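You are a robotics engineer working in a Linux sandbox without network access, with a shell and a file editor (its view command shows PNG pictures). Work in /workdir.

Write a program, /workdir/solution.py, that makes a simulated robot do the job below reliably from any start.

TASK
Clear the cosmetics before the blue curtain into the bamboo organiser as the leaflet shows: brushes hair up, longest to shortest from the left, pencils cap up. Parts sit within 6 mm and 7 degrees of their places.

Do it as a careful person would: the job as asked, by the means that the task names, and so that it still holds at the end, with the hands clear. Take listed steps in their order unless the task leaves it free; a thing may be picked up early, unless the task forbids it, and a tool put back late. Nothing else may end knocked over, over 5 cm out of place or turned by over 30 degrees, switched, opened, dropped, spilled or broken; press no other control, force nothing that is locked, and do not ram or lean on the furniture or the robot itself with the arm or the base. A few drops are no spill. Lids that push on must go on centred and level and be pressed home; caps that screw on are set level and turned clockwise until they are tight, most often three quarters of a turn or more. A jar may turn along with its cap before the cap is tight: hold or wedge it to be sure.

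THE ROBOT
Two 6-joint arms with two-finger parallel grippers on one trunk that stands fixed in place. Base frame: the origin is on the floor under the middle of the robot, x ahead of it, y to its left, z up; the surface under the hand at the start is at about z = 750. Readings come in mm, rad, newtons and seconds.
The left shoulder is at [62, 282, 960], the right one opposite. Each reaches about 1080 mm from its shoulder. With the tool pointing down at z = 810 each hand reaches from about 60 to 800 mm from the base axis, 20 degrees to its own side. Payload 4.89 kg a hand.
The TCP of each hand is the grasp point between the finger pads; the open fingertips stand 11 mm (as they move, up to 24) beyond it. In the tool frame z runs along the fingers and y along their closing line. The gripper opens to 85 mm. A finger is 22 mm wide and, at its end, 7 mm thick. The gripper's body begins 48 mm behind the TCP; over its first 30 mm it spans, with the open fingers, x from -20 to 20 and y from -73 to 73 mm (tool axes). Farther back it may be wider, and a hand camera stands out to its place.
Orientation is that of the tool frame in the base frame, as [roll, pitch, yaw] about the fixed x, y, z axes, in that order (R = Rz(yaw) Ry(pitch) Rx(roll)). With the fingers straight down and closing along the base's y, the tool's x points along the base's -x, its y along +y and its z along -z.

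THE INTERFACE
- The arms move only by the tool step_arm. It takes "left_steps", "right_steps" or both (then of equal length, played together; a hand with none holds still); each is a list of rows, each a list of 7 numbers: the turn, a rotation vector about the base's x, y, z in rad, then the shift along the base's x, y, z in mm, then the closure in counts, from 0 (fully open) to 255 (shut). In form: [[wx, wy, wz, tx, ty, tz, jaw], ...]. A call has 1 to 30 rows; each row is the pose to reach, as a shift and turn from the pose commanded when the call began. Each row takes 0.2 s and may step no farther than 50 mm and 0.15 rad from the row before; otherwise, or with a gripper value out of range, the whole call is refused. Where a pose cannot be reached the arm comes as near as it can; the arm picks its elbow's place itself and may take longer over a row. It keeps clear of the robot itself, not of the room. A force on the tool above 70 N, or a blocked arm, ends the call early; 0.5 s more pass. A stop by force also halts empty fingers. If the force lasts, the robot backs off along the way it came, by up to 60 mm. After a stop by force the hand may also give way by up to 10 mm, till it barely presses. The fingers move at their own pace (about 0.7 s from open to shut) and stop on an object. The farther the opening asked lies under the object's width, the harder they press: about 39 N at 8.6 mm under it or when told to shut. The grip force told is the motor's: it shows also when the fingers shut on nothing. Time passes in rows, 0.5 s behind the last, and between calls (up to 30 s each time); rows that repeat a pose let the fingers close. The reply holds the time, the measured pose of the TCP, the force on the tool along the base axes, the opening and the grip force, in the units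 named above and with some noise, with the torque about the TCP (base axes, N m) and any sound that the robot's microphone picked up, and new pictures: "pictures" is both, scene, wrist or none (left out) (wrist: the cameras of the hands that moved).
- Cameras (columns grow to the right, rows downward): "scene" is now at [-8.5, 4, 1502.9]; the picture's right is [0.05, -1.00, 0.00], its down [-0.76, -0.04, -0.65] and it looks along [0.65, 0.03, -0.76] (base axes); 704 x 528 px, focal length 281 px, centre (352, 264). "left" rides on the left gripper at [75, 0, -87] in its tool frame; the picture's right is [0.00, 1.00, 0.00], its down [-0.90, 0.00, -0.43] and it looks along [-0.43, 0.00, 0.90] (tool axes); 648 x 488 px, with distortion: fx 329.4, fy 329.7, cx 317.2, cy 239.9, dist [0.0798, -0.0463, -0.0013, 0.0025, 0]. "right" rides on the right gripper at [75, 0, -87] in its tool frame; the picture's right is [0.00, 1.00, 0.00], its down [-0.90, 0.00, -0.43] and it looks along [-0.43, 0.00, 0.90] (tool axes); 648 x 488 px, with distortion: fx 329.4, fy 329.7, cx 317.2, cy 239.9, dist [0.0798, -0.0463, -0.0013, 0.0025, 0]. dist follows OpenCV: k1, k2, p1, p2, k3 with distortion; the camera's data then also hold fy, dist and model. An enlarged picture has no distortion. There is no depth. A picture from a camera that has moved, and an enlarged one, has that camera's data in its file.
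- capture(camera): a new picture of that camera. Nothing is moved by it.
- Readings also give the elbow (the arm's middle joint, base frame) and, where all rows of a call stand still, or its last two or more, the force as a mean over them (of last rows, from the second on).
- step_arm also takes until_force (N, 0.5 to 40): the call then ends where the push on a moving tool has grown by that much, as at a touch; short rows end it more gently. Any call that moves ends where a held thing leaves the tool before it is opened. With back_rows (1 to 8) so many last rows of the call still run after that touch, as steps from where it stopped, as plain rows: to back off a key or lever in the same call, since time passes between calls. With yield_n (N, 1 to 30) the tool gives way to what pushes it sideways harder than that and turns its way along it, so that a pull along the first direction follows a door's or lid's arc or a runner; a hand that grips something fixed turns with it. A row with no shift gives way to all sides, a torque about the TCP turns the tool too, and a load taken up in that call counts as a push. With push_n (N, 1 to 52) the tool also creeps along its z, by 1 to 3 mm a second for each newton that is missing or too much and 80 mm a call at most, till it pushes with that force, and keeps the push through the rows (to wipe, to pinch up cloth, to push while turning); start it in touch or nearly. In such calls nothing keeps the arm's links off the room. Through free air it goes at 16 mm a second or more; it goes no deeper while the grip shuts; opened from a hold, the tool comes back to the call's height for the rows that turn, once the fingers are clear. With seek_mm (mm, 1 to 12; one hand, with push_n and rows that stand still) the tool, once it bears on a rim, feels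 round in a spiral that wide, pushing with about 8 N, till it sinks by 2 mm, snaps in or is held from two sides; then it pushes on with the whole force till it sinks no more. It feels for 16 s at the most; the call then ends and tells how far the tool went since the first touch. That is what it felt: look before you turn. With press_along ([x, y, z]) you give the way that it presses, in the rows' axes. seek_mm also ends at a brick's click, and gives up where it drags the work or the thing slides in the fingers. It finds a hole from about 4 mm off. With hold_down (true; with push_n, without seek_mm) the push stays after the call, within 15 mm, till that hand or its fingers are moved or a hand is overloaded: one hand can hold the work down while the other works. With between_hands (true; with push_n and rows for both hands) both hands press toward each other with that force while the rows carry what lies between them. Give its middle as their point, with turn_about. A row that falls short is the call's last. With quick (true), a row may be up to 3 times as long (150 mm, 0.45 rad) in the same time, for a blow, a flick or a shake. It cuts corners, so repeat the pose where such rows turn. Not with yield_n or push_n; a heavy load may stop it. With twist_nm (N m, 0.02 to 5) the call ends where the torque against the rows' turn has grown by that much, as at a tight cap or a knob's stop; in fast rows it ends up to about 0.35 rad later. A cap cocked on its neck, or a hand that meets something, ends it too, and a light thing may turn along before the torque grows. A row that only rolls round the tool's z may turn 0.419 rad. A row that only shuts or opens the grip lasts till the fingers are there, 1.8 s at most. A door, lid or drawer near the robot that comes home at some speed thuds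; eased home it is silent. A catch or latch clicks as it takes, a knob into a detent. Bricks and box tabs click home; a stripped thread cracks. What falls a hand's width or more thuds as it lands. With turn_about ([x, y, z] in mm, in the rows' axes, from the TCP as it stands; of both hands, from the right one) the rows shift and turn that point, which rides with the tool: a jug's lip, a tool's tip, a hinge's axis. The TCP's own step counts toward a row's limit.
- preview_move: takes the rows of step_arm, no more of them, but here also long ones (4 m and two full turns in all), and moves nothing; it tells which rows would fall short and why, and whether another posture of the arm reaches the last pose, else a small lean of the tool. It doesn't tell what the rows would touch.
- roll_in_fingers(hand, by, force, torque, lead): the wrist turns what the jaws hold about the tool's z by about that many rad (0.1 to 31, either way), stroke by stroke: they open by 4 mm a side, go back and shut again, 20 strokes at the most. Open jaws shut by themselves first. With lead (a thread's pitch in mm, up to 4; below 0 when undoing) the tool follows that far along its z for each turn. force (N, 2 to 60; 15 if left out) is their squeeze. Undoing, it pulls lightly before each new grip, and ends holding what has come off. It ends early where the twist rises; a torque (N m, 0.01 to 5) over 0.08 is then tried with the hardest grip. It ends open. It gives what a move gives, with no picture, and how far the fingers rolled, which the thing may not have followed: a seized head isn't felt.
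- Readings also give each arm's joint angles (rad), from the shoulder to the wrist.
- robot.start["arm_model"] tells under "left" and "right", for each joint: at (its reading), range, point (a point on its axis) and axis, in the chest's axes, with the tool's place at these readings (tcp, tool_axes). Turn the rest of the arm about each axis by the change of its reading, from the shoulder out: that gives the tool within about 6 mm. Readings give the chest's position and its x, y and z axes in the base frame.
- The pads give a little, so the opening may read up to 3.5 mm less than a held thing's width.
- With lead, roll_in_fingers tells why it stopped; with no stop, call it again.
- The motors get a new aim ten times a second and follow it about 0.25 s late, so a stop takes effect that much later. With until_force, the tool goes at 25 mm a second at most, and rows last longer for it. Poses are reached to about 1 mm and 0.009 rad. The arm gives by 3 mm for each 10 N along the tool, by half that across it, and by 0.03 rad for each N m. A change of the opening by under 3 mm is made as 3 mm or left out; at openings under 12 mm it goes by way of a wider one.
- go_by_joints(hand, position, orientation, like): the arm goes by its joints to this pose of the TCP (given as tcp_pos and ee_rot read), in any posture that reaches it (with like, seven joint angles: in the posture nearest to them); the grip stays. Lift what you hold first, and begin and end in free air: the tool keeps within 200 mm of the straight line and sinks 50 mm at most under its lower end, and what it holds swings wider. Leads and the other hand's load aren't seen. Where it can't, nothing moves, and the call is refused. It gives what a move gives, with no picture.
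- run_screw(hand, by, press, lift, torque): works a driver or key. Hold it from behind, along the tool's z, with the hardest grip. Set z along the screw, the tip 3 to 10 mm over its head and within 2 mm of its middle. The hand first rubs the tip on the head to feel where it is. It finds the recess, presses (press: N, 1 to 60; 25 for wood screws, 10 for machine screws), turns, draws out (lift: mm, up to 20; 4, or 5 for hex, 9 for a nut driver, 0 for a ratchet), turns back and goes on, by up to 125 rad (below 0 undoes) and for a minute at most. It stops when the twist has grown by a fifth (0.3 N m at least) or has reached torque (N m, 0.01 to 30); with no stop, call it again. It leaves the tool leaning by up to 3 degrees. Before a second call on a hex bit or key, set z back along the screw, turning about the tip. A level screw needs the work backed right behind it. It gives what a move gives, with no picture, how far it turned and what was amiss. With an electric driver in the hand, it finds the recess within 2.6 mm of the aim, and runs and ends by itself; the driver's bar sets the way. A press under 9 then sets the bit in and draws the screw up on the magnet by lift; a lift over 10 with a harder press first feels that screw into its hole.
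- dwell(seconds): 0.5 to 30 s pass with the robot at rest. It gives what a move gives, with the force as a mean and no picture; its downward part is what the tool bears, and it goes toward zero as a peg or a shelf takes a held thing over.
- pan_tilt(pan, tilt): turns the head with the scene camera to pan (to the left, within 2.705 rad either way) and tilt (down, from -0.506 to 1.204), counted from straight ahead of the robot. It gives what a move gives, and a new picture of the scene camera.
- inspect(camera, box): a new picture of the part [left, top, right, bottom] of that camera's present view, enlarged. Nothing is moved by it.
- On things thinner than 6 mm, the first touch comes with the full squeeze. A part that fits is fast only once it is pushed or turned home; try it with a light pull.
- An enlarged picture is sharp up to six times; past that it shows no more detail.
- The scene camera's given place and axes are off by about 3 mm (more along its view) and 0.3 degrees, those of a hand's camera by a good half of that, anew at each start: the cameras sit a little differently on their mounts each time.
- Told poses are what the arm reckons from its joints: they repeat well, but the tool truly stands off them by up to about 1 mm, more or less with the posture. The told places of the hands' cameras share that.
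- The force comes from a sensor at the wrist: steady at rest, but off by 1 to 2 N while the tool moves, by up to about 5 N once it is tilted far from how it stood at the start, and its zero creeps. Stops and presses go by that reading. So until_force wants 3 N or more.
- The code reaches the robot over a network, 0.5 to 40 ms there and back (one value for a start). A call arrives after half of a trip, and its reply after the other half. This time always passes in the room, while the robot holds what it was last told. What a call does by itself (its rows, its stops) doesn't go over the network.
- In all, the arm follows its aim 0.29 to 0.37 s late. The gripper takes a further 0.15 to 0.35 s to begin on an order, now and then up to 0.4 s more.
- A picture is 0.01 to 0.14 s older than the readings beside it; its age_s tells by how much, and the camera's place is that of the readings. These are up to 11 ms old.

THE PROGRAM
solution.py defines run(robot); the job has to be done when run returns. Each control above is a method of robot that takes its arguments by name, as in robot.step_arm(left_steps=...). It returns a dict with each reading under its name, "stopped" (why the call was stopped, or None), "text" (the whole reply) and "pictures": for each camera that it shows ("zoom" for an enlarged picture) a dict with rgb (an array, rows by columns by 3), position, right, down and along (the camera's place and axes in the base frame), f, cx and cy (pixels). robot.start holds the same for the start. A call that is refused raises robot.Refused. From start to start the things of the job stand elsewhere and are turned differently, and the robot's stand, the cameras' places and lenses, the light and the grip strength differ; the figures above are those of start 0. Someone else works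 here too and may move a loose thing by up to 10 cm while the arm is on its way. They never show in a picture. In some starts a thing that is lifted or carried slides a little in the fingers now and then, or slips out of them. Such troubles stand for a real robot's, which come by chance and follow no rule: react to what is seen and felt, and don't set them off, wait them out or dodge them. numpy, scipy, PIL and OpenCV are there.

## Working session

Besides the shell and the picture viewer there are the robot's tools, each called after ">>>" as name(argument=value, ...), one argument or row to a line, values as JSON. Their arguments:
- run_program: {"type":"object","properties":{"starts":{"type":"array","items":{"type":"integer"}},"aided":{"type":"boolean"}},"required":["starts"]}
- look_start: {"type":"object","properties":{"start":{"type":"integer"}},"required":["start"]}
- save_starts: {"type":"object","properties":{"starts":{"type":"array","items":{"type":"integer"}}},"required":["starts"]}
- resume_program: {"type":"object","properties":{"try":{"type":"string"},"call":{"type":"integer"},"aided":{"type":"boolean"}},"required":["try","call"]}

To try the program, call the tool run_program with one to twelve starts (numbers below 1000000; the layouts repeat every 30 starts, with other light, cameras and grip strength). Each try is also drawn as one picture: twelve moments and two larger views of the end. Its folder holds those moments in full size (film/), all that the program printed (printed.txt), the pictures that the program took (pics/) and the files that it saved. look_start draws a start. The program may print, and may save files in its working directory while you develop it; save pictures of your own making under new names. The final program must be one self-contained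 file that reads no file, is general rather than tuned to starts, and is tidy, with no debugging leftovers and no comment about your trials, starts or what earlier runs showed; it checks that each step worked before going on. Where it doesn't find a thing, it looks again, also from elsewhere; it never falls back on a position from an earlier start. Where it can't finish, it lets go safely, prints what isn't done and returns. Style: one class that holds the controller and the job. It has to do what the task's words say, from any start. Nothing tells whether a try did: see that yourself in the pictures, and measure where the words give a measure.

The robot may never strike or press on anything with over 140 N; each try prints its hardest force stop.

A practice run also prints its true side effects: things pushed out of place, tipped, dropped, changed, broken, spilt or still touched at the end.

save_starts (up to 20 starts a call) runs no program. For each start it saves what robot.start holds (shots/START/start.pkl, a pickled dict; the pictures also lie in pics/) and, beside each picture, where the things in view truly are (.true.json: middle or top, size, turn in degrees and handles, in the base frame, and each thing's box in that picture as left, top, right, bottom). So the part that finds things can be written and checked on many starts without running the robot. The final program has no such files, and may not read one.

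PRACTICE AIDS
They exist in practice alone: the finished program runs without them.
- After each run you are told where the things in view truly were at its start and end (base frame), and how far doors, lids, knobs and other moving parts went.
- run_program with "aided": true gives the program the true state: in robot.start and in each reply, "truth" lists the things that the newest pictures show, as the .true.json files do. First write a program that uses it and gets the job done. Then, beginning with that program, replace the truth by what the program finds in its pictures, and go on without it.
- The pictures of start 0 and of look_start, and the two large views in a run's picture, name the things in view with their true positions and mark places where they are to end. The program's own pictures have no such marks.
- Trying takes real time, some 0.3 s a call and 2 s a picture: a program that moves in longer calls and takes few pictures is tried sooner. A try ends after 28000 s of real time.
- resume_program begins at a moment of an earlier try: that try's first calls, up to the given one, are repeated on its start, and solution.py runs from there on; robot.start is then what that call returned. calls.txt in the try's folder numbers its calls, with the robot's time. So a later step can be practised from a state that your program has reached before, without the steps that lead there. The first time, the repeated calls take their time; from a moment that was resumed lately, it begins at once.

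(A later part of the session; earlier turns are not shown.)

```bash
cd /workdir && cat src/d_body.py src/e_plan.py src/g_class.py src/h_planner.py
```

```text
# ---------------------------------------------------------------- the robot's body and the room

def fingertip(gap):
    """How far the fingertips stand beyond the TCP."""
    return np.interp(gap, (20, 35, 50, 70, 85), (24.2, 23.3, 21.0, 16.3, 10.8))


def fill(low, high, radius):
    """Balls (x, y, z, radius) that stand in for a box."""
    rows = []
    for a, b in zip(low, high):
        inset = min(0.85 * radius, (b - a) / 2)
        rows.append(np.linspace(a + inset, b - inset, int((b - a - 2 * inset) / radius / 1.5 + 1.9)))
    return np.array([(*centre, radius) for centre in itertools.product(*rows)])


def hand_balls(gap):
    """The gripper at this opening, in the tool frame."""
    g, tip = gap / 2, fingertip(gap)
    finger = np.concatenate([
        fill((-11, g, tip - 6), (11, g + 7, tip), 2.6),
        fill((-11, g, tip - 37), (11, g + 13, tip - 5), 5),
        fill((-14, g, tip - 58), (14, g + 30, tip - 37), 9),
        fill((-20, 8, -85), (20, g / 3 + 45, tip - 54), 12),
        fill((-14, 35, -100), (14, g / 8 + 66, -50), 13)])
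    return np.concatenate([
        finger, finger * (1, -1, 1, 1), fill((-20, -20, -85), (20, 20, -48), 13),
        [(0, 0, z, 39) for z in (-112, -135, -160)], fill((62, -18, -114), (99, 18, -80), 10),
        fill((35, -15, -140), (80, 15, -105), 14), fill((-55, -18, -118), (-34, 18, -81), 10)])


def hand_solids(tool, gap):
    """The room that the fingers and the gripper's body take up."""
    return [solid(tool, (-14, -gap / 2 - 14, -20), (14, gap / 2 + 14, 25)),
            solid(tool, (-20, -75, -90), (20, 75, -25)), solid(tool, (-55, -45, -300), (99, 45, -80))]


def shoulder(side):
    return np.array([60.0, 420.0 if side == 'left' else -420.0, 960.0])


def arm_balls(side, tools):
    """The wrist and forearm for each tool pose, and whether the arm reaches it with ease."""
    sign, root = 1 if side == 'left' else -1, shoulder(side)
    x, z = tools[:, :3, 0], tools[:, :3, 2]
    wrist = tools[:, :3, 3] - 242 * z
    flat = wrist[:, :2] - root[:2]
    far = np.maximum(np.linalg.norm(flat, axis=1), 128)
    azimuth = np.arctan2(flat[:, 1], flat[:, 0]) + sign * np.arcsin(127 / far)
    out = np.column_stack([np.cos(azimuth), np.sin(azimuth), 0 * azimuth])
    across = np.cross(UP, out)
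    link = unit(np.cross(z, across))
    knee = wrist - 100 * link
    ahead, high = ((knee - root) * out).sum(1), knee[:, 2] - root[2]
    span = np.hypot(ahead, high)
    bend = np.arccos(np.clip((span ** 2 + 425 ** 2 - 392 ** 2) / (850 * span), -1, 1))
    lift = (np.arctan2(high, ahead) + bend)[:, None]
    elbow = root + 425 * (np.cos(lift) * out + np.sin(lift) * UP)
    fore = root + ahead[:, None] * out + high[:, None] * UP
    swing = sign * (z * across).sum(1)
    easy = ((ahead > 195) & (span < 805) & (sign * azimuth > -1.08) & (swing > -0.93) & (swing < 0.8)
            & ((x * link).sum(1) < np.cos(0.3)))
    centres = [wrist + 60 * z, wrist + 25 * z, wrist - 18 * z, wrist - 50 * link, knee - 18 * link,
               knee + 60 * sign * across, fore + 18 * sign * across]
    centres += [fore + share * (elbow - fore) for share in np.arange(0.12, 1, 0.12)]
    centres = np.stack(centres, 1)
    return np.dstack([centres, np.full(centres.shape[:2], 48.0)]), easy


def thing_balls(thing):
    """A thing's shape in its own frame."""
    balls, low = [], 0.0
    for part in thing.parts:
        high, radius = part[0], max(part[1:3])
        size = min(radius, 9.0, (high - low) / 2)
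        ring = section(thing, radius)[::4 if radius > 15 else 6] / radius if radius > size else np.zeros((1, 2))
        for s in np.linspace(low + size, high - size, int((high - low) / size / 1.5) + 1):
            here = max(radius_at(thing, s), 1.0)
            balls += [(*(point * (here - min(size, here))), s, min(size, here)) for point in ring]
        low = high
    if thing.nozzle:
        balls += [(x, 0, thing.nozzle[1], 5) for x in np.arange(thing.nozzle[0] - 3, 10, -7)]
    return np.array(balls)


def solid(at, low, high, corner=0.0, margin=0.0):
    """A box in a frame, its upright edges rounded, that is to be kept clear by a margin."""
    half = np.subtract(high, low) / 2
    centre = at @ pose(np.add(high, low) / 2)
    return SimpleNamespace(centre=centre[:3, 3], axes=centre[:3, :3], half=half, corner=corner,
                           margin=margin, reach=np.abs(centre[:3, :3]) @ half + margin)


def thing_solids(thing, at, margin=1.0):
    solids, low = [], 0.0
    for part in thing.parts:
        high, r_low, r_high = part[:3]
        cuts = np.linspace(0, 1, 2 + (int(abs(r_high - r_low) / 1.3) if thing.lies else 0))
        for a, b in zip(cuts, cuts[1:]):
            r = max(r_low + (r_high - r_low) * a, r_low + (r_high - r_low) * b)
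            corner = 2.5 if thing.square and r_low == thing.parts[0][1] else r
            solids.append(solid(at, (-r, -r, low + (high - low) * a), (r, r, low + (high - low) * b),
                                corner, margin))
        low = high
    if thing.nozzle:
        reach, high = thing.nozzle
        solids.append(solid(at, (0, -4, high - 7), (reach, 4, high + 5), 0, margin))
    return solids


def organiser_solids(at):
    return [solid(at, (*low, TABLE), (*high, top), 0, 1.5) for low, high, top in TIERS]


def room_solids(at):
    """Table, curtains, shelf and the leaflet's stand, around where the organiser was found."""
    easel = at @ pose((-62, 0, TABLE), (0, 0.523, 0))
    return [solid(at, (-400, -1200, 500), (600, 800, TABLE)),
            solid(at, (215, -1200, 500), (600, 800, 2000)),
            solid(at, (197, -305, 500), (600, -235, 2000)),
            solid(at, (107, -100, 500), (283, 76, 2000), 88),
            solid(at, (140, 40, 500), (600, 800, 2000), 0, 4),
            solid(at, (105, -1200, 500), (600, -874, 2000), 0, 4),
            solid(easel, (0, 180, -50), (200, 600, 305), 0, 4)]


def slack(balls, solids, enough=20.0):
    """For each set of balls, its least distance from the solids beyond their margins."""
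    flat = balls.reshape(-1, 4)
    least = np.full(len(flat), enough)
    low = (flat[:, :3] - flat[:, 3:]).T.copy() - enough
    high = (flat[:, :3] + flat[:, 3:]).T.copy() + enough
    box_low, box_high = low.min(1), high.max(1)
    for s in solids:
        s_low, s_high = s.centre - s.reach, s.centre + s.reach
        if (s_high < box_low).any() or (s_low > box_high).any():
            continue
        near = np.flatnonzero((low[2] < s_high[2]) & (high[0] > s_low[0]) & (low[0] < s_high[0])
                              & (high[1] > s_low[1]) & (low[1] < s_high[1]))
        local = np.abs((flat[near, :3] - s.centre) @ s.axes) - s.half
        plan = local[:, :2] + s.corner
        side = np.hypot(*np.maximum(plan, 0).T) + np.minimum(plan.max(1), 0) - s.corner
        distance = (np.hypot(np.maximum(side, 0), np.maximum(local[:, 2], 0))
                    + np.minimum(np.maximum(side, local[:, 2]), 0))
        least[near] = np.minimum(least[near], distance - flat[near, 3] - s.margin)
    return least.reshape(balls.shape[:2]).min(1)


def placed_balls(poses, balls):
    centres = carry(poses, balls[:, :3])
    return np.dstack([centres, np.broadcast_to(balls[:, 3], centres.shape[:2])])


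def clearance(side, tools, gap, solids, load=None, lifts=(0,), enough=20.0):
    """The slack of hand, load and arm at each tool pose and these heights above it."""
    tools = np.reshape(tools, (-1, 4, 4))
    poses = np.concatenate([shifted(tools, lift * UP) for lift in lifts])
    arm, easy = arm_balls(side, poses)
    easy = easy.reshape(len(lifts), -1).all(0)
    result = np.full(len(tools), -99.0)
    if easy.any():
        keep = np.tile(easy, len(lifts))
        hand = hand_balls(gap) if load is None else np.concatenate([hand_balls(gap), load])
        balls = np.concatenate([placed_balls(poses[keep], hand), arm[keep]], 1)
        result[easy] = slack(balls, solids, enough).reshape(len(lifts), -1).min(0)
    return result


def to_state(tool):
    """A tool pose as x, y, z, yaw, tilt and roll; near the tool's usual poses these are smooth."""
    angles = Rotation.from_matrix(tool[:3, :3] * (-1, 1, -1)).as_euler('ZYX')
    return np.r_[tool[:3, 3], angles * (1, -1, 1)]


def to_tools(states):
    tools = np.tile(np.eye(4), (len(states), 1, 1))
    tools[:, :3, :3] = Rotation.from_euler('ZYX', states[:, 3:] * (1, -1, 1)).as_matrix() * (-1, 1, -1)
    tools[:, :3, 3] = states[:, :3]
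    return tools


def overhead(side, state, height):
    """A state at another height, drawn in toward the shoulder as far as the arm needs."""
    states = np.tile(state, (8, 1))
    states[:, :2] += 20 * np.arange(8)[:, None] * unit(shoulder(side)[:2] - state[:2])
    states[:, 2] = height
    return states[arm_balls(side, to_tools(states))[1].argmax()]


def crossings(side, ends, tilts):
    """Yields chains of states between two ends: straight, drawn back, and eased to these tilts."""
    tilts = [np.pi] + [tilt for tilt in tilts if tilt < max(abs(end[4]) for end in ends)]
    for tilt, back, share in itertools.product(tilts, (0, 35, 75), (0.5, 0, 1)):
        eased = np.array(ends)
        eased[:, :2] += back * unit(OPEN_AIR - eased[:, :2])
        eased[:, 4] = eased[:, 4].clip(-tilt, tilt)
        first, last = (overhead(side, state, state[2]) for state in eased)
        via = np.r_[(first + last)[:3] / 2 - (back, 0, 0), (first + share * (last - first))[3:]]
        yield [ends[0], first, via, last, ends[1]]


def trace(states, step, turn):
    """Tool poses along a chain of states, no farther apart than step and turn."""
    legs = []
    for a, b in zip(states, states[1:]):
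        count = max(np.linalg.norm(b[:3] - a[:3]) / step, np.linalg.norm(b[3:] - a[3:]) / turn)
        legs.append(np.linspace(a, b, int(np.ceil(count - 1e-6)) + 1)[1:])
    return to_tools(np.concatenate(legs + [np.array(states[-1:])] * (not sum(map(len, legs)))))


# ---------------------------------------------------------------- grips

Move = namedtuple('Move', 'thing grip spot room merit')  # without a spot, it goes to the hole


def girth(thing):
    """The width between the pads where the thing is held."""
    return 2 * max(max(part[1:3]) for part in thing.parts[:-1 if 'brush' in thing.name else None])


def opening(thing, tight=False):
    spare = (6.5 if tight else 10.0) if girth(thing) < 20 else (9.0 if tight else 14.0)
    return float(np.clip(girth(thing) + spare, 13.0, 85.0))


def look_height(thing):
    """How far above its grip the hand stands for the last look at a thing."""
    return 100 if thing.length > 100 and not thing.lies else 70


def drawn_back(thing, tools):
    """The tool poses at which the fingers are clear of a thing that they have let go of."""
    return tools @ pose((0, 0, -35 - (girth(thing) / 2 if thing.length > 70 else 15)))


def grip_options(thing, at, to_stand):
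    """Tool poses that hold a resting thing, and a cost for each.

    A lying thing that is to be stood up is taken with the fingers slanting toward its foot, so
    that they still slant downward once it is upright.
    """
    tools, costs = [], []
    low, high = thing.grip
    if thing.lies:
        way = heading(thing, at)
        if to_stand:
            best = low + 4
            choices = itertools.product(np.arange(low, high + 1, 4), [way],
                                        [(tilt, 0) for tilt in (-0.5, -0.36, -0.66, -0.83, -1.0)])
        else:
            best = 0.54 * thing.length
            span = (9, thing.length - 9) if thing.seam else (0.26 * thing.length, high + 6)
            leans = [(0, 0), (-0.3, 0), (0.3, 0)] + [(0, -0.15), (0, 0.15)] * (thing.rest[0] > 4)
            choices = itertools.product(np.linspace(*span, 13), (way, way + np.pi), leans)
        for s, yaw, (tilt, roll) in choices:
            point = carry(at, (0, 0, s))
            corner = 11 * abs(np.sin(tilt)) + 15 * abs(roll)  # of the fingertips, under their middle
            depth = min(16, (point[2] - TABLE - 0.7 - corner) / np.cos(tilt))
            tools.append(tool_pose(point, yaw, tilt) @ pose(turn=(roll, 0, 0))
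                         @ pose((0, 0, depth - fingertip(girth(thing)))))
            costs.append(0.06 * abs(s - best) + 5 * abs(tilt + 0.5 * to_stand) + 20 * abs(roll))
    else:
        tall = thing.length > 100
        way = heading(thing, at) if thing.square else 0.0
        yaws = way + np.arange(0, 2 * np.pi, np.pi / (2 if thing.square else 18))
        tilts = (1.05, 1.25) if tall else (0, 0.25, 0.5, 0.75, -0.25, 0.95, -0.5)
        for s, yaw, tilt in itertools.product((low, high), yaws, tilts):
            tools.append(tool_pose(carry(at, (0, 0, s)), yaw, tilt) @ pose((0, 0, -6 * tall)))
            costs.append(0.05 * (s - low) + 3 * abs(tilt - tilts[0]) + 0.6 * abs(wrap(yaw)))
    return np.array(tools), np.array(costs)


# ---------------------------------------------------------------- the job

class Tidier:
    """Holds the controller, what is known of the table, and the steps of the job."""

    def __init__(self, robot):
        self.robot = robot
        self.readings = dict(robot.start)
        self.things = [Thing(name) for name in THINGS]
        self.gap = {'left': 85.0, 'right': 85.0}
        self.mount = {'left': np.zeros(6), 'right': np.zeros(6), 'scene': np.zeros(6)}
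        self.home = None  # where the organiser was first found; the room is laid out from it
        self.site = None  # where the organiser is now
        self.site_known = False
        self.head = None  # the head camera's whole view
        self.balked = []  # hands and grips that turned out to be out of reach
        self.doubtful = True  # whether something has left the place where it was known

    def loose(self):
        return [thing for thing in self.things if thing.pose is not None and not thing.stowed]

    def missing(self):
        return [thing for thing in self.things if thing.pose is None and thing.held is None]

    def move_site(self, site):
        """Notes a new place of the organiser, and with it of what stands in it."""
        for thing in self.things:
            if thing.stowed:
                thing.pose = site @ np.linalg.inv(self.site) @ thing.pose
        self.site = site

    def in_hole(self, thing):
        return thing.pose is not None and near(thing.pose, self.seat(thing), 10, np.pi)

    def lose(self, thing):
        thing.pose, thing.held, thing.stowed, thing.measured = None, None, False, False
        self.doubtful = True

    # ------------------------------------------------------------ planning

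    def obstacles(self, *but):
        if self.home is None:
            return []
        solids = room_solids(self.home) + organiser_solids(self.site)
        for thing in self.things:
            if thing.pose is not None and thing not in but:
                solids += thing_solids(thing, thing.pose, 2.0 if thing.stowed else 1.0)
        return solids

    def seat(self, thing):
        """The thing's pose in its hole."""
        return self.site @ pose((*thing.hole[:2], FLOOR))

    def grips(self, side, thing, at, to_stand, solids):
        """The grips that this hand can reach freely, best first."""
        tools, costs = grip_options(thing, at, to_stand)
        for _, balked in filter(lambda entry: entry[0] == side, self.balked):
            costs[near(tools, balked, 30, 0.35)] = np.inf
        own = [] if thing.lies else thing_solids(thing, at, -1.0)
        found = []
        for tight in (False, True):
            gap = opening(thing, tight)
            room = clearance(side, tools, gap, solids[1:], lifts=(0, 9, 25, 50, look_height(thing)), enough=8.0)
            room[clearance(side, tools, gap, solids[:1] + own, lifts=(1, 25, 50, 75), enough=1.0) < 0] = -99
            found += [SimpleNamespace(side=side, to_stand=to_stand, index=k, tool=tools[k], gap=gap,
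                                      room=room[k], merit=min(room[k], 6) - costs[k] - 2.5 * tight)
                      for k in np.flatnonzero((room >= 0) & np.isfinite(costs))]
            if found and max(grip.room for grip in found) > 3:
                break
        return sorted(found, key=lambda grip: -grip.merit)

    def seating(self, thing, held, solids):
        """The best tool pose that has the held thing in its hole, and the slack there."""
        count = thing.turns or 36
        tools = np.array([self.seat(thing) @ spin(2 * np.pi * k / count) @ np.linalg.inv(held)
                          for k in range(count)])
        room = clearance('left', tools, opening(thing, True), solids,
                         lifts=(0, thing.depth / 2, thing.depth + 12), enough=8.0)
        room[~arm_balls('left', drawn_back(thing, tools))[1]] = -99
        yaws = np.arctan2(-tools[:, 0, 1], tools[:, 1, 1])
        best = np.argmax(np.minimum(room, 6) - 1.5 * np.abs(yaws) - 50 * (room < 0))
        return tools[best], room[best]

    def plan_stow(self, thing, at, solids):
        """The left hand's best move that takes a thing resting at a pose straight to its hole."""
        best = None
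        for grip in self.grips('left', thing, at, True, solids):
            if best and grip.merit <= best.merit:
                break
            room = self.seating(thing, np.linalg.inv(grip.tool) @ at, solids)[1]
            merit = grip.merit + 0.7 * (min(room, 5) - 5) - 6 * (min(grip.room, room) < SNUG)
            if room >= 0 and (not best or merit > best.merit):
                best = Move(thing, grip, None, min(grip.room, room), merit)
        return best

    def free_spots(self, thing, solids):
        """Poses on the clear front of the table where a thing can be left, best first."""
        yaws = np.arange(0, 2 * np.pi, np.pi / 6)
        grid = np.array(list(itertools.product(range(-90, 91, 20), range(-620, -219, 25), yaws)))
        places = carry(self.home, grid * (1, 1, 0))
        turned = {yaw: resting_pose(thing, 0, 0, yaw) for yaw in yaws}
        spots = np.array([shifted(turned[yaw], place) for place, yaw in zip(places, grid[:, 2])])
        balls = placed_balls(spots, thing_balls(thing)[::1 if thing.lies else 3])
        edge = (balls[..., 0] - balls[..., 3]).min(1) - carry(self.home, (-128, 0, 0))[0]
        room = np.minimum(slack(balls, solids[1:], 35.0), edge - 8)
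        costs = np.hypot(grid[:, 0] + 20, grid[:, 1] + 330) / 8 - room
        costs += 3 * np.abs(wrap(grid[:, 2] - heading(thing, thing.pose)))
        return [spots[k] for k in np.argsort(costs, kind='stable') if room[k] > 8]

    def obstacles_then(self, thing):
        """The obstacles as they will be when it is this thing's turn."""
        earlier = [other for other in self.things[:self.things.index(thing)] if not other.stowed]
        return self.obstacles(thing, *earlier) + [
            part for other in earlier for part in thing_solids(other, self.seat(other), 2.0)]

    def ferry_grips(self, thing, solids):
        """The grips of both hands for carrying a thing as it rests, best first."""
        grips = [grip for side in SIDES for grip in self.grips(side, thing, thing.pose, False, solids)]
        return sorted(grips, key=lambda grip: (grip.room < SNUG, -grip.merit - 2 * (grip.side == 'left')))

    def plan_ferry(self, thing, spared=()):
        """A move to a spot, clear of the spared room, from where the left hand can stow the thing."""
        solids, later, onward, best = self.obstacles(thing), self.obstacles_then(thing), {}, None
        grips = self.ferry_grips(thing, solids)
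        spots = self.free_spots(thing, solids + list(spared)) if grips else []
        for grip in grips[:40] if spots else []:
            puts = np.array(spots) @ np.linalg.inv(thing.pose) @ grip.tool
            for k in self.open_spots(grip, puts, solids):
                key = np.round(spots[k] if thing.lies or thing.turns else spots[k][:, 3], 2).tobytes()
                if key not in onward and len(onward) < 150:
                    onward[key] = self.plan_stow(thing, spots[k], later)
                then = onward.get(key)
                if then and (not best or then.merit + grip.merit > best.merit):
                    best = Move(thing, grip, spots[k], min(grip.room, then.room), then.merit + grip.merit)
                if then and then.merit > GOOD_GRIP:
                    return best
        return best

    @staticmethod
    def open_spots(grip, puts, solids):
        """Yields the indices of the tool poses at which this grip can let go."""
        for first in range(0, len(puts), 100):
            room = clearance(grip.side, puts[first:first + 100], grip.gap, solids[1:],
                             lifts=(0, 25, 60), enough=8.0)
            yield from first + np.flatnonzero(room > 5)

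    def easy_grip(self, thing, solids):
        return next((grip for grip in self.ferry_grips(thing, solids) if grip.room >= SNUG), None)

    def plan_clearing(self, thing):
        """The next move that gets a thing to a free spot: it, or first what is in its way."""
        ferry = self.plan_ferry(thing)
        if self.easy_grip(thing, self.obstacles(thing)):
            return ferry
        loose = [other for other in self.loose() if other is not thing]
        loose.sort(key=lambda other: slack(placed_balls(thing.pose[None], thing_balls(thing)),
                                           thing_solids(other, other.pose), 150.0)[0])
        stuck = []
        for group in (group for count in range(1, 5) for group in itertools.combinations(loose[:5], count)):
            grip = set(group) - set(stuck) and self.easy_grip(thing, self.obstacles(thing, *group))
            for other in (other for other in group if other not in stuck) if grip else ():
                aside = self.plan_ferry(other, hand_solids(grip.tool, grip.gap))
                if aside and aside.grip.room >= SNUG:
                    return aside
                stuck.append(other)
        return ferry

    def next_move(self, thing):
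        """What to lift next so that this thing gets stowed, or None."""
        direct = self.plan_stow(thing, thing.pose, self.obstacles(thing))
        if not direct or direct.room < SNUG:
            move = self.plan_clearing(thing)
            if not direct or move and (move.thing is not thing or move.room > direct.room + 1):
                return move
        fixed = self.obstacles(*self.loose())
        filled = fixed + thing_solids(thing, self.seat(thing), 2.0)
        for other in self.loose():  # none may be shut in once this thing stands in its hole
            if (other is not thing and np.linalg.norm(middle(other) - self.seat(thing)[:3, 3]) < 250
                    and not self.easy_grip(other, filled) and self.ferry_grips(other, fixed)):
                return self.plan_clearing(other) or direct
        return direct

    def route(self, side, start, goal, solids, gaps, load=None):
        """A clear chain of states from start to goal: up, across and down. Loads travel low.

        gaps holds the fingers' opening at the start and at the goal.
        """
        ends, best = [to_state(start), to_state(goal)], (0.0, None)
        for state in ends:
            outward = np.arctan2(*(state[:2] - shoulder(side)[:2])[::-1])
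            state[3] = outward + wrap(state[3] - outward)
        level, spare = (CRUISE, 0) if load is None else (ends[0][2] + 20, 15)

        def room(states, gap, step=15):
            return clearance(side, trace(states, step, 0.07), gap, solids, load, enough=12.0).min()

        for rise in (0, 25, 55, 90, 140, 200) + (-40, -80) * (load is None):
            overs = [overhead(side, end, max(end[2] + spare, level + rise)) for end in ends]
            if all(room([end, over], gap, 10) >= min(room([end], gap), 2) - 3
                   for end, over, gap in zip(ends, overs, gaps)):
                for across in crossings(side, overs, (0.85, 0.4) if load is None else (0.85,)):
                    least = room(across, gaps[1])
                    if least > best[0]:
                        best = least, [ends[0], *across, ends[1]]
                    if least >= 10:
                        return best[1]
        return best[1]
```

```bash
cd /workdir && cat src/i_move.py src/j_look.py src/k_handle.py
```

```text
    # ------------------------------------------------------------ moving

    def tool(self, side):
        """The measured pose of a hand."""
        matrix = pose(self.readings[side + '_tcp_pos'])
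        matrix[:3, :3] = Rotation.from_euler('xyz', self.readings[side + '_ee_rot']).as_matrix()
        return matrix

    def play(self, side, tools, gaps=None, **options):
        """Sends the hand through these poses. Returns whether nothing stopped it."""
        gaps = np.broadcast_to(self.gap[side] if gaps is None else gaps, len(tools))
        counts = np.interp(gaps, (0, 5.5, 12, 18.8, 34.8, 52, 68.8, 85),
                           (255, 238, 220, 199, 150, 100, 50, 0))
        for first in range(0, len(tools), 23):  # so few rows turn by less than half a turn
            now, part = self.tool(side), slice(first, first + 23)
            if not near(now, tools[first], 49, 0.148):
                return False
            turns = Rotation.from_matrix(tools[part, :3, :3] @ now[:3, :3].T).as_rotvec()
            rows = np.column_stack([turns, tools[part, :3, 3] - now[:3, 3], counts[part]])
            self.readings.update(self.robot.step_arm(**{side + '_steps': rows.tolist()}, **options))
            self.gap[side] = float(gaps[part][-1])
            if self.readings['stopped']:
                self.doubtful |= 'until_force' not in options
                return False
        return True

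    def glide(self, side, *goals, step=40.0, gap=None, **options):
        """Moves straight through nearby poses. Returns whether the last one was reached."""
        states = [to_state(self.tool(side))]
        for goal in goals:
            states.append(to_state(goal))
            states[-1][3] = states[-2][3] + wrap(states[-1][3] - states[-2][3])
        return self.play(side, trace(states, step, 0.12), gap, **options) and self.is_at(side, goals[-1])

    def is_at(self, side, goal):
        return near(self.tool(side), goal, 5, 0.05)

    def set_gap(self, side, gap):
        self.play(side, self.tool(side)[None], gap)

    def feel_down(self, side, goal, step, force=3.0):
        """Creeps toward a pose. Returns whether something was touched on the way."""
        return not self.glide(side, goal, step=step, until_force=force)

    def fly(self, side, goal, load=None, gap=None):
        """Goes to a pose by a clear route, with a thing in the hand or without."""
        balls = load and placed_balls(load.held[None], thing_balls(load))[0]
        gaps = self.readings[side + '_grip_width'], gap or self.readings[side + '_grip_width']
        chain = self.route(side, self.tool(side), goal, self.obstacles(load), gaps, balls)
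        if chain is None:
            return False
        pace = (42, 0.125) if load is None else (30, 0.11)
        up = trace(chain[:2], *pace)
        narrowing = up[-1:] if gaps[1] < gaps[0] - 4 else up[:0]
        on = np.concatenate([narrowing, trace(chain[1:-1], *pace), trace(chain[-2:], 30, 0.12), [goal]])
        gaps = [self.gap[side]] * len(up) + [gap or self.gap[side]] * len(on)
        return self.play(side, np.concatenate([up, on]), gaps) and self.is_at(side, goal)

    def park(self, *sides):
        """Takes hands out of the head camera's view and the other arm's way."""
        goals = {side: tool_pose(PARKED[side], 0) for side in sides}
        return all([self.is_at(side, goal) or self.fly(side, goal) for side, goal in goals.items()])

    def travel(self, side, goal, load=None, gap=None):
        """Goes to a pose once the other hand is out of the way."""
        return self.park(OTHER[side]) and self.fly(side, goal, load, gap)

    # ------------------------------------------------------------ looking

    def view(self, camera):
        """What a camera sees now."""
        picture = self.robot.capture(camera=camera)['pictures'][camera]
        return self.prepared(camera, picture)

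    def prepared(self, camera, picture):
        view = remounted(make_view(picture), self.mount[camera])
        if camera in SIDES:
            hide_hand(view, self.tool(camera), self.readings[camera + '_grip_width'])
        return view

    def zoom(self, camera, view, points, most=4.0):
        """The part of a camera's present view that shows these points, enlarged."""
        pixels, size = project(view, points), np.array(view.free.shape[::-1])
        low, high = np.clip([pixels.min(0), pixels.max(0)], 0, size)
        half = size / 2 * np.clip(1.05 * np.max((high - low) / size), 1 / most, 0.98)
        centre = np.clip((low + high) / 2, half, size - half)
        box = [int(edge) for edge in (*(centre - half), *(centre + half))]
        return self.prepared(camera, self.robot.inspect(camera=camera, box=box)['pictures']['zoom'])

    def head_mosaic(self, points):
        """The head's view of these points, put together from enlarged tiles of equal exposure."""
        whole = self.robot.capture(camera='scene')['pictures']['scene']['rgb']
        pixels, size, tile = project(self.head, points), np.array(whole.shape[1::-1]), (128, 96)
        low, high = np.clip([pixels.min(0), pixels.max(0)], 0, size)
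        counts = np.ceil((high - low) / tile - 0.1).astype(int).clip(1)
        first = np.clip((low + high - counts * tile) / 2, 0, size - counts * tile).astype(int)
        pictures = []
        for j, i in np.ndindex(*counts[::-1]):
            left, top = (first + np.multiply(tile, (i, j))).tolist()
            box = [left, top, left + tile[0], top + tile[1]]
            picture = self.robot.inspect(camera='scene', box=box)['pictures']['zoom']
            gain = whole[top:box[3], left:box[2]].mean((0, 1)) / picture['rgb'].mean((0, 1))
            pictures.append({**picture, 'rgb': picture['rgb'] * gain})
        rows = np.reshape([one['rgb'] for one in pictures], (*counts[::-1], *whole.shape))
        return self.prepared('scene', {**pictures[0], 'rgb': np.vstack([np.hstack(row) for row in rows])})

    def masked(self, view, subject=None, organiser=True):
        """A copy of a view in which what may hide the subject is marked."""
        view = SimpleNamespace(**vars(view) | dict(free=view.free.copy()))
        farthest = np.inf
        if subject and self.in_hole(subject):
            farthest = np.linalg.norm((subject.pose[:3, 3] - view.eye)[:2])
        elif organiser:
            hide_organiser(view, self.site)
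        for thing in self.things:
            if (thing.pose is not None and thing is not subject
                    and np.linalg.norm((thing.pose[:3, 3] - view.eye)[:2]) < farthest):
                hide_thing(view, thing, thing.pose)
        return view

    def find_organiser(self):
        """Finds the organiser with the head camera, turning the head if need be."""
        for pan, tilt in (0.0, 0.8), (0.4, 0.8), (0.0, 0.6), (-0.4, 0.8):
            self.head = self.prepared('scene', self.robot.pan_tilt(pan=pan, tilt=tilt)['pictures']['scene'])
            site = find_bamboo(self.head)
            if site is not None:
                close = self.zoom('scene', self.head, organiser_corners(site), 6.0)
                self.move_site(fit_organiser([close], site, (9, 9, 0, 0.04), 0, (12, 8, 6, 4, 3, 2))[0])
                return True
        return False

    def calibrate(self, side, stands, site_spread):
        """Looks at the organiser from several stands and fits it and the hand camera's mount."""
        views = []
        for place, yaw, tilt in stands:
            if self.travel(side, tool_pose(carry(self.site, place), yaw, tilt)):
                close = self.zoom(side, self.view(side), organiser_corners(self.site))
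                views.append(self.masked(close, organiser=False))
        if len(views) < 2:
            return False
        reaches = (10, 7, 5, 4, 3, 2, 1.5) if max(site_spread) > 1 else (5, 4, 3, 2, 1.5)
        site, mount, support = fit_organiser(views, self.site, site_spread, 1.7, reaches)
        if support < 0.4:
            return False
        self.move_site(site)
        self.mount[side] += mount
        return True

    def measure_organiser(self):
        """Measures the organiser, and by it how the three cameras sit on their mounts."""
        for _ in range(3):
            self.park('right', 'left')
            if not self.find_organiser():
                return False
            if self.home is None:
                self.home = pose(self.site[:3, 3] * (1, 1, 0))
            if self.calibrate('left', LEFT_STANDS, (5, 5, 0.4, 0.03)):
                break
        else:
            return False
        if np.linalg.norm(self.site[:2, 3] - self.home[:2, 3]) < 18:
            self.home = pose(self.site[:3, 3] * (1, 1, 0))
        self.park('left')
        close = self.masked(self.zoom('scene', self.head, organiser_corners(self.site), 6.0), organiser=False)
        self.mount['scene'] += fit_organiser([close], self.site, (0,) * 4, 3.0, (12, 8, 6, 4, 3, 2))[1]
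        self.calibrate('right', RIGHT_STANDS, (0.3, 0.3, 0.3, 0.001))
        self.site_known = self.doubtful = True
        return True

    def table_grid(self):
        """Points 2 mm apart on the table before the curtain."""
        x, y = np.meshgrid(np.arange(-128, 212, 2), np.arange(-850, -168, 2), indexing='ij')
        return np.dstack([x, y, 0 * x + TABLE]) + self.home[:3, 3]

    def search(self, *views):
        """Looks in these views for the things whose places are not known."""
        grid = self.table_grid()
        for names in SEARCH_ORDER:
            group = [thing for thing in self.missing() if thing.name in names]
            for thing, at, _ in identify(map(self.masked, views), group, grid) if group else ():
                thing.pose = at

    def drop_absent(self, view, things):
        """Gives up the places of things that a view should show and does not."""
        for thing in things:
            at, score, share = fit_resting(self.masked(view, thing), thing, thing.pose, 3, False)
            if share > 0.6 and score < PRESENT:
                self.lose(thing)

    def look_down(self, point, attempt=0):
        """Takes a hand to where its camera looks down on a point. Returns which hand, or None."""
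        solids, stands = self.obstacles(), []
        for side, short in itertools.product(SIDES, (15, 60, 105)):
            way = unit((point - shoulder(side)) * (1, 1, 0))
            stand = tool_pose(point * (1, 1, 0) - short * way + CRUISE * UP, np.arctan2(way[1], way[0]) / 2)
            if clearance(side, stand, 85, solids)[0] > 10:
                stands.append((side, stand))
        for side, stand in stands[attempt % max(len(stands), 1):]:
            if self.travel(side, stand, gap=85):
                return side
        return None

    def measure(self, side, view, thing):
        """Measures a resting thing that a hand's camera shows. Returns whether that worked."""
        open_view, at = self.masked(view, thing), thing.pose
        for _ in range(4):
            start, (at, score, share) = at, fit_resting(open_view, thing, at, 8, not thing.measured)
            if np.linalg.norm(middle(thing, at) - middle(thing, start)) < 7:
                break
        if share < 0.35:
            return False
        if score < PRESENT:
            thing.decoys += [] if thing.measured else [middle(thing)]
            self.lose(thing)
            return False
        close = self.masked(self.zoom(side, view, surroundings(thing, at)), thing)
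        at, score, _ = max((fit_resting(close, thing, at, span, False) for span in (1.5, 7)),
                           key=lambda fit: fit[1])
        if score < PRESENT + 0.05:
            return False
        if not thing.measured or np.linalg.norm(middle(thing, at) - middle(thing)) > 8:
            thing.pose, at = at, turned_right(close, thing, at)
        thing.measured = at is not None
        if thing.measured:
            thing.pose = at
        return thing.measured

    def examine(self, thing):
        """Measures a thing from above, and with it those close by that are not measured yet."""
        for attempt in range(4):
            if thing.measured or thing.pose is None:
                return
            centre = middle(thing)
            side = self.look_down(centre, 2 * attempt + attempt // 2)
            if side:
                view = self.view(side)
                for other in [thing] + [other for other in self.loose() if other is not thing]:
                    if not other.measured and np.linalg.norm((middle(other) - centre)[:2]) < 115:
                        self.measure(side, view, other)

    def examine_all(self):
        for thing in sorted(self.loose(), key=lambda thing: -middle(thing)[1]):
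            self.examine(thing)

    def stands_in_hole(self, thing, view):
        """Whether a view shows the thing in its hole; None if it shows too little of it."""
        known, stowed = thing.pose, thing.stowed
        thing.pose, thing.stowed = self.seat(thing), True
        if known is not None:
            thing.pose[:3, :3] = known[:3, :3]
        at, score, share = fit_leaning(self.masked(view, thing), thing, thing.pose)
        if share > 0.2 and score > PRESENT:
            thing.pose = at
            return True
        thing.pose, thing.stowed = known, stowed
        return False if share > 0.2 else None

    def check_holes(self, things):
        """Looks at these things' holes from several stands; a thing is lost if none shows it there."""
        absent = set()
        for place, yaw, tilt in CHECK_STANDS:
            if things and self.travel('left', tool_pose(carry(self.site, place), yaw, tilt), gap=85):
                view = self.view('left')
                verdicts = {thing: self.stands_in_hole(thing, view) for thing in things}
                absent |= {thing for thing in things if verdicts[thing] is False}
                things = [thing for thing in things if not verdicts[thing]]
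        for thing in absent.intersection(things):
            self.lose(thing)

    def survey(self):
        """Checks the whole table with the head camera; the hands look for what that misses."""
        self.park('right', 'left')
        view = self.head_mosaic(carry(self.home, TABLE_SPAN))
        self.drop_absent(view, self.loose())
        self.search(view)
        self.examine_all()
        if self.missing():
            sides = (self.look_down(carry(self.home, station)) for station in STATIONS)
            self.search(*[self.view(side) for side in sides if side])
            self.examine_all()
        self.doubtful = False

    # ------------------------------------------------------------ handling

    def holds(self, side, thing):
        return 0.5 * girth(thing) < self.readings[side + '_grip_width'] < girth(thing) + 3

    def height_over(self, side, tool):
        return self.tool(side)[2, 3] - tool[2, 3]

    def rise(self, side, height):
        return self.glide(side, shifted(self.tool(side), height * UP), step=25)

    def aim(self, thing, grip):
        """Takes a last look from above the grip. Returns the tool pose to grip at, or None."""
        side = grip.side
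        above = shifted(grip.tool, look_height(thing) * UP)
        wide = 85 if clearance(side, above, 85, self.obstacles())[0] > 3 else grip.gap
        if not self.travel(side, above, gap=wide):
            self.balked.append((side, grip.tool))
            return None
        if abs(self.readings[side + '_grip_width'] - wide) > 4:
            self.set_gap(side, wide)
        view = self.view(side)
        if not self.measure(side, view, thing):
            thing.measured = False
            return None
        self.drop_absent(view, [other for other in self.loose() if other is not thing
                                and np.linalg.norm(middle(other) - grip.tool[:3, 3]) < 170])
        tool = grip_options(thing, thing.pose, grip.to_stand)[0][grip.index]
        room = clearance(side, tool, grip.gap, self.obstacles(thing)[1:], lifts=(0, 25, 60))[0]
        return tool if near(tool, grip.tool, 10, 0.17) and room > -0.5 and not self.doubtful else None

    def grasp(self, thing, grip):
        """Takes a thing into the hand. Returns whether it is held."""
        side, tool = grip.side, self.aim(thing, grip)
        if tool is None:
            return False
        height = self.height_over(side, tool)
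        self.glide(side, shifted(tool, height * UP), gap=grip.gap)
        self.set_gap(side, grip.gap)
        free = not self.feel_down(side, shifted(tool, 3 * thing.lies * UP), 4.5, 4.0)
        if free and thing.lies:  # the fingertips find the table and stay just off it
            self.feel_down(side, shifted(tool, -4 * UP), 0.8)
            free = self.height_over(side, tool) < 1.5
            self.rise(side, 0.8)
        if free:
            self.set_gap(side, 0)
            if self.holds(side, thing):
                thing.held, thing.pose, thing.stowed = np.linalg.inv(tool) @ thing.pose, None, False
                return True
            self.set_gap(side, grip.gap)
        self.rise(side, height)
        thing.measured, self.doubtful = False, True
        return False

    def let_go(self, side, thing, gap):
        """Opens the fingers on a thing that rests, and notes where it was left."""
        thing.pose, thing.held = self.tool(side) @ thing.held, None
        self.set_gap(side, gap)

    def lay_down(self, thing, grip, spot):
        """Sets the held thing down at a free spot."""
        side, tool = grip.side, spot @ np.linalg.inv(thing.held)
        for _ in range(2):
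            if self.travel(side, shifted(tool, 20 * UP), thing) or not self.holds(side, thing):
                break
        if not self.holds(side, thing):
            return self.lose(thing)
        there = np.linalg.norm((self.tool(side) - tool)[:2, 3]) < 5
        foot = shifted(self.tool(side), -self.height_over(side, tool) * UP)
        if not self.feel_down(side, shifted(foot, 4 * UP), 3.0, 4.0):
            self.feel_down(side, shifted(foot, -5 * UP), 0.8)
        self.rise(side, 0.6)
        there = there and abs(self.height_over(side, tool)) < 3
        self.let_go(side, thing, grip.gap)
        self.rise(side, 60)
        thing.pose = spot
        if not there:
            self.lose(thing)

    def look_at_hole(self, thing):
        """Measures the held thing and the organiser anew. Returns whether both were seen."""
        view, tool = self.view('left'), self.tool('left')
        at, score, _ = fit_held(view, thing, tool)
        if score < PRESENT:
            return False
        thing.held = np.linalg.inv(tool) @ at
        hide_thing(view, thing, at)
        site, _, support = fit_organiser([self.masked(view, organiser=False)], self.site,
                                         (1, 1, 0.5, 0.004), 0, (3, 2, 1.5))
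        if support > 0.4:
            self.move_site(site)
        self.site_known = support > 0.2
        return self.site_known

    def insert(self, thing):
        """Lowers the held thing into its hole and lets go. Returns whether it got there."""
        tool = self.seating(thing, thing.held, self.obstacles(thing))[0]
        turn = np.linalg.inv(self.seat(thing)) @ tool @ thing.held
        if not self.travel('left', shifted(tool, (thing.depth + 14) * UP), thing):
            return False
        for offset in (0, 2.5, -2.5, 5, -5):
            if not (self.holds('left', thing) and self.look_at_hole(thing)):
                return False
            tool = self.seat(thing) @ turn @ np.linalg.inv(thing.held)
            tool = shifted(tool, offset * np.cross(tool[:3, 1], UP))
            hover = shifted(tool, (thing.depth + 4) * UP)
            self.glide('left', shifted(hover, 6 * UP), hover, hover, step=6)
            for height, step, force in (thing.depth - 4, 1.0, 4.0), (3, 4.0, 7.0), (-5, 0.8, 3.0):
                if self.feel_down('left', shifted(tool, height * UP), step, force):
                    break
            if self.height_over('left', tool) < 3 and self.holds('left', thing):
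                self.let_go('left', thing, opening(thing, True))
                return True
            self.glide('left', shifted(hover, 10 * UP), step=15)
        return False

    def withdraw(self, thing):
        """Draws the open hand back from a thing in its hole, and checks that it stands there."""
        back = drawn_back(thing, self.tool('left'))
        self.glide('left', back, back, step=12)
        thing.stowed = True
        if not self.stands_in_hole(thing, self.view('left')):
            self.check_holes([thing])
        if thing.stowed and thing.nozzle:
            thing.measured = False
            self.examine(thing)
            thing.stowed = thing.stowed and thing.pose[:3, 0] @ self.site[:3, 0] > np.cos(0.07)

    def stow(self, thing):
        """Gets one thing into its hole, clearing the way to it if need be."""
        for _ in range(12):
            if thing.stowed or not (self.site_known or self.measure_organiser()):
                return
            if self.doubtful or thing.pose is None:
                self.survey()
            self.examine(thing)
            if thing.pose is None:
                continue
            move = self.next_move(thing)
            if not move:
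                return
            load, grip, spot = move[:3]
            origin = load.pose
            if not self.grasp(load, grip):
                continue
            if spot is None and self.insert(load):
                self.withdraw(load)
            else:
                self.lay_down(load, grip, origin if spot is None else spot)

    def let_down(self):
        """Lowers whatever a hand still holds until it rests, and lets go of it."""
        for side, thing in itertools.product(SIDES, self.things):
            if thing.held is not None and self.holds(side, thing):
                tool = self.tool(side)
                self.feel_down(side, shifted(tool, (TABLE - tool[2, 3]) * UP), 2.0)
                self.let_go(side, thing, opening(thing))
                self.rise(side, 60)

    def work(self):
        """Does the job, going over it once more if the last look finds something amiss."""
        try:
            for _ in range(2):
                for thing in self.things:
                    self.stow(thing)
                if self.site_known:
                    self.check_holes([thing for thing in self.things if thing.stowed])
                if all(thing.stowed for thing in self.things):
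                    break
        except self.robot.Refused as refusal:
            print('The robot refused a move:', refusal)
            self.let_down()
        self.park('right', 'left')
        left = [thing.name for thing in self.things if not thing.stowed]
        print('Not done: ' + ', '.join(left) if left else 'All is in the organiser.')


def run(robot):
    Tidier(robot).work()
```

```bash
cd /workdir && cat dev/x3.py dev/rec.py dev/q1.py dev/build.sh dev/sub.py; ls dev runs
```

```text
# ================= debugging harness
import pickle, time, traceback
np.set_printoptions(suppress=True, precision=1, linewidth=170)
class Spy:
    def __init__(s, robot): s.r=robot; s.n=0; s.start=robot.start; s.Refused=robot.Refused; s.truth=robot.start.get('truth'); s.t=0
    def __getattr__(s, k):
        f=getattr(s.r,k)
        def g(**a):
            out=f(**a); s.n+=1; s.t=out.get('t',s.t)
            if out.get('truth') is not None and out.get('pictures'): s.truth=out['truth']
            if out.get('stopped') or 'sound' in out.get('text','').lower() or 'heard' in out.get('text','').lower():
                side='left' if 'left_steps' in a else 'right'
                snd=[l for l in out.get('text','').split('\n') if 'sound' in l.lower() or 'heard' in l.lower()]
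                log('   stop', str(out.get('stopped'))[:70], snd, np.array(out.get(side+'_contact_force',0)), out.get(side+'_grip_width'))
            odd=[k for k in out if 'reach' in k or 'short' in k]
            if odd or 'reach' in out.get('text','') or 'short' in out.get('text',''): log('   REACH',[(k,out[k]) for k in odd],[l[:160] for l in out.get('text','').split('\n') if 'reach' in l or 'short' in l])
            return out
        return g
KEEP=None
LOG=open('log.txt','w'); REC=[]; G={}; NOTE=[]
def log(*a): print(f"{G['spy'].n:4d} {G['spy'].t:6.1f}",*a,file=LOG,flush=True)
def state(j): return dict(site=j.site,home=j.home,mount={k:v.copy() for k,v in j.mount.items()},things={t.name:(t.pose,t.held,t.stowed,t.measured) for t in j.things},
    readings={k:v for k,v in j.readings.items() if k not in('pictures','text','arm_model','truth')},truth=G['spy'].truth,n=G['spy'].n)
def true_of(t):
    T=G['spy'].truth
    T=T.get('things') if isinstance(T,dict) else T
    for x in T or []:
        if x['name']==t.name: return x
def vs_truth(t,at):
    x=true_of(t)
    return '' if not x else f"true-est {np.array(x['centre'])-middle(t,at)} tilt {x['tilt']} yaw {x['yaw']}"
def watch(name):
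    f=globals()[name]
    def g(view,thing,*a):
        out=f(view,thing,*a)
        if not G.get('quiet'):
            start=a[0]@thing.held if name=='fit_held' else a[0]
            d=(np.linalg.inv(start)@out[0]); d=carry(d,(0,0,thing.length/2))-(0,0,thing.length/2)
            REC.append(dict(kind=name,pic=view.pic,name=thing.name,args=a,out=out,held=thing.held))
            if name!='fit_resting' or a[1]!=3 or out[1]<.45 and out[2]>.6: log('  ',name,thing.name,a[1:] ,'d',d,f'score {out[1]:.2f} share {out[2]:.2f}',vs_truth(thing,out[0]))
        return out
    globals()[name]=g
for _n in ('fit_resting','fit_held','fit_leaning'): watch(_n)
_fo=fit_organiser
def fit_organiser(views,site,*a):
    out=_fo(views,site,*a); log('   organiser',(out[0]-site)[:3,3],f'yaw {1e3*(out[0][1,0]-site[1,0]):.1f} sup {out[2]:.2f}',out[0][:3,3]); return out
for _n in ('cap_evidence','nozzle_turn'):
    def _w(f,n):
        def g(view,thing,at):
            o=f(view,thing,at); log('  ',n,thing.name,o and round(float(o),3)); REC.append(dict(kind=n,pic=view.pic,name=thing.name,args=(at,),out=o)); return o
        return g
    globals()[_n]=_w(globals()[_n],_n)
class Debug(Tidier):
    def prepared(s,camera,picture):
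        v=super().prepared(camera,picture); v.pic=G['spy'].n; REC.append(dict(kind='pic',camera=camera,**state(s))); return v
    def search(s,*v):
        G['quiet']=True; m=s.missing(); super().search(*v); G['quiet']=False
        log('search',len(v),'found',[t.name for t in m if t.pose is not None] if len(m)<16 else '..','missing',[t.name for t in s.missing()])
    def lose(s,t):
        log('LOSE',t.name); NOTE.append(f'lose {t.name}@{G["spy"].n}'); super().lose(t)
    def route(s,side,a,b,*r):
        o=super().route(side,a,b,*r)
        if o is None: log('NOROUTE',side,to_state(a),to_state(b)); NOTE.append(f'noroute@{G["spy"].n}'); REC.append(dict(kind='noroute',side=side,a=a,b=b,**state(s)))
        return o
    def is_at(s,side,goal):
        o=super().is_at(side,goal); e=np.linalg.norm((goal-s.tool(side))[:3,3])
        if not o and e<60: log('   not at',side,(s.tool(side)-goal)[:3,3],to_state(goal)*[1,1,1,57,57,57])
        return o
    def next_move(s,t):
        t0=time.process_time(); REC.append(dict(kind='plan',name=t.name,**state(s))); m=super().next_move(t)
        log('PLAN',t.name,'->',m and (m[0].name,m[1].side,'room %.1f gap %.0f'%(m[1].room,m[1].gap),to_state(m[1].tool)*[1,1,1,57,57,57],None if m[2] is None else middle(m[0],m[2])),'%.1fs'%(time.process_time()-t0))
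        if not m: NOTE.append('noplan '+t.name)
        return m
    def feel_down(s,side,goal,*a):
        o=super().feel_down(side,goal,*a); log('   feel',a,o,'left to go',(s.tool(side)-goal)[:3,3],'F',np.array(s.readings[side+'_contact_force'])); return o
def _wrap(n):
    def g(s,*a):
        o=getattr(Tidier,n)(s,*a); nm=a[0].name if a and isinstance(a[0],Thing) else ''
        log(n.upper(),nm,o,'w',s.readings['left_grip_width'],s.readings['right_grip_width'])
        if o is False: NOTE.append(f'{n} {nm} failed@{G["spy"].n}')
        return o
    setattr(Debug,n,g)
for _n in ('grasp','insert','lay_down','withdraw','survey','measure_organiser','check_holes'): _wrap(_n)
def _lah(s,t):
    o=Tidier.look_at_hole(s,t)
    if o and t.lies and t.parts[0][1]<3 and G['spy'].truth is not None:
        s.zoom('scene',s.head,surroundings(t,s.tool('left')@t.held),6.0); REC.append(dict(kind='headzoom',pic=G['spy'].n,name=t.name))
    return o
Debug.look_at_hole=_lah
def _lg(s,side,t,gap):
    Tidier.let_go(s,side,t,gap); d=np.linalg.inv(s.seat(t))@t.pose
    if s.in_hole(t): log('   RELEASE',t.name,'foot',d[:3,3],'lean',np.degrees(d[:2,2])); REC.append(dict(kind='release',name=t.name,pose=t.pose,site=s.site,tool=s.tool(side),n=G['spy'].n))
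Debug.let_go=_lg
def run(robot):
    G['spy']=Spy(robot); j=Debug(G['spy'])
    try: j.work()
    except Exception: traceback.print_exc(); log(traceback.format_exc())
    REC.append(dict(kind='end',**state(j))); pickle.dump(REC,open('rec.pkl','wb')); print(f"t {G['spy'].t:.0f} calls {G['spy'].n}",'; '.join(NOTE[:25]))
from lib import *
import pickle
class Run:
    def __init__(s,run):
        s.dir=run if '/' in run else glob.glob(f'/workdir/runs/{run}*')[0]; s.rec=pickle.load(open(s.dir+'/rec.pkl','rb'))
        s.pics={r['n']:r for r in s.rec if r['kind']=='pic'}
        calls=[int(l.split()[0]) for l in open(s.dir+'/calls.txt') if l.split()[0].isdigit() and l.split()[3] in ('capture','inspect','pan_tilt')]
        s.files=dict(zip(calls,sorted(glob.glob(s.dir+'/pics/*.png'),key=lambda f:int(os.path.basename(f).split('_')[0]))[3:]))
    def file(s,n): return s.files[n]
    def job(s,r):
        r=s.pics[r] if not isinstance(r,dict) else r
        class R: start=r['readings']
        j=Tidier(R); j.site,j.home,j.mount=r['site'],r['home'],r['mount']
        for t in j.things: t.pose,t.held,t.stowed,t.measured=r['things'][t.name]
        j.by={t.name:t for t in j.things}; return j
    def view(s,n):
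        j=s.job(n); return j,j.prepared(s.pics[n]['camera'],load(s.file(n)))
    def im(s,n,g=.65,k=1):
        im=gam(load(s.file(n))['rgb'],g)[:,:,::-1].copy()
        return im if k==1 else cv2.resize(im,None,fx=k,fy=k,interpolation=cv2.INTER_CUBIC)
    def fits(s,n): return [r for r in s.rec if r.get('pic')==n and r['kind'].startswith('fit')]
    def show(s,n,k=1,only=None):
        j,v=s.view(n); im=s.im(n,k=k)
        for r in s.fits(n):
            if only and r['name']!=only or r['kind']=='fit_resting' and r['args'][1]==3 and not only: continue
            draw(im,v,j.by[r['name']],r['out'][0],(0,255,255),k)
        cv2.putText(im,str(n),(4,16),0,.55,(255,255,255)); return im
    def true(s,n,name):
        T=s.pics[n]['truth']; T=T.get('things') if isinstance(T,dict) else T
        return next((x for x in T or [] if x['name']==name),None)
if __name__=='__main__':
    R=Run(sys.argv[1]); ns=[int(a) for a in sys.argv[2:]]; mont([R.show(n) for n in ns],'/workdir/pics/a.png',min(3,len(ns)))
from rec import *
R=Run(sys.argv[1]); o=np.array(truth(int(R.dir.split('start')[1]))['bamboo organiser']['centre'][:2])
for name,spec in THINGS.items():
    last=None; out=[]
    for n,r in R.pics.items():
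        x=R.true(n,name)
        if x and r['things'][name][2]:
            k=(tuple(np.round(x['centre'][:2]-o-spec['hole'][:2],1).tolist()),x['centre'][2],x['tilt'],x['yaw'])
            if k!=last: out.append(f'{n}:{k}'); last=k
    if out: print(name,*out)
#!/bin/bash
# build.sh [extra files]: solution.py = src parts + extras
cd /workdir; cat src/*.py "$@" > solution.py; python3 -m py_compile solution.py
def sub(p,a,b,n=1):
    p='/workdir/src/'+p if '/' not in p else p
    s=open(p).read(); assert a in s,(p,a); open(p,'w').write(s.replace(a,b,n))
def between(p,a,b,new):
    p='/workdir/src/'+p if '/' not in p else p
    s=open(p).read(); i=s.index(a); k=s.index(b,i+1) if b else len(s); open(p,'w').write(s[:i]+new+s[k:])
dev:
base.py
build.sh
built.py
cal.pkl
e1.py
k1.py
k2.py
k3.py
k4.py
k5.py
k6.py
lab.pkl
lib.py
looks.pkl
o1.py
p1.py
p2.py
p3.py
pre.pkl
pv.py
q1.py
q2.py
r1.py
r2.py
rec.py
routes
s1.py
s10.py
s11.py
s2.py
s3.py
s4.py
s5.py
s6.py
s7.py
s8.py
s9.py
sub.py
t1.py
t10.py
t11.py
t2.py
t3.py
t4.py
t5.py
t6.py
t7.py
t8.py
t9.py
v1.py
x1.py
x2.py
x3.py
x4.py

runs:
002_start1
004_start1
005_start1
006_start1
007_start1
008_start1
009_start0
009_start1
009_start10
009_start13
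009_start18
009_start2
009_start22
009_start27
009_start28
009_start3
009_start5
009_start7
010_start1
011_start0
012_start0
013_start0
014_start32
015_start30
015_start34
015_start35
015_start36
015_start38
015_start39
015_start41
015_start44
015_start47
015_start50
015_start57
015_start58
016_start0
017_start0
018_start0
018_start1
018_start13
018_start16
018_start19
018_start22
018_start25
018_start27
018_start28
018_start3
018_start5
018_start9
```

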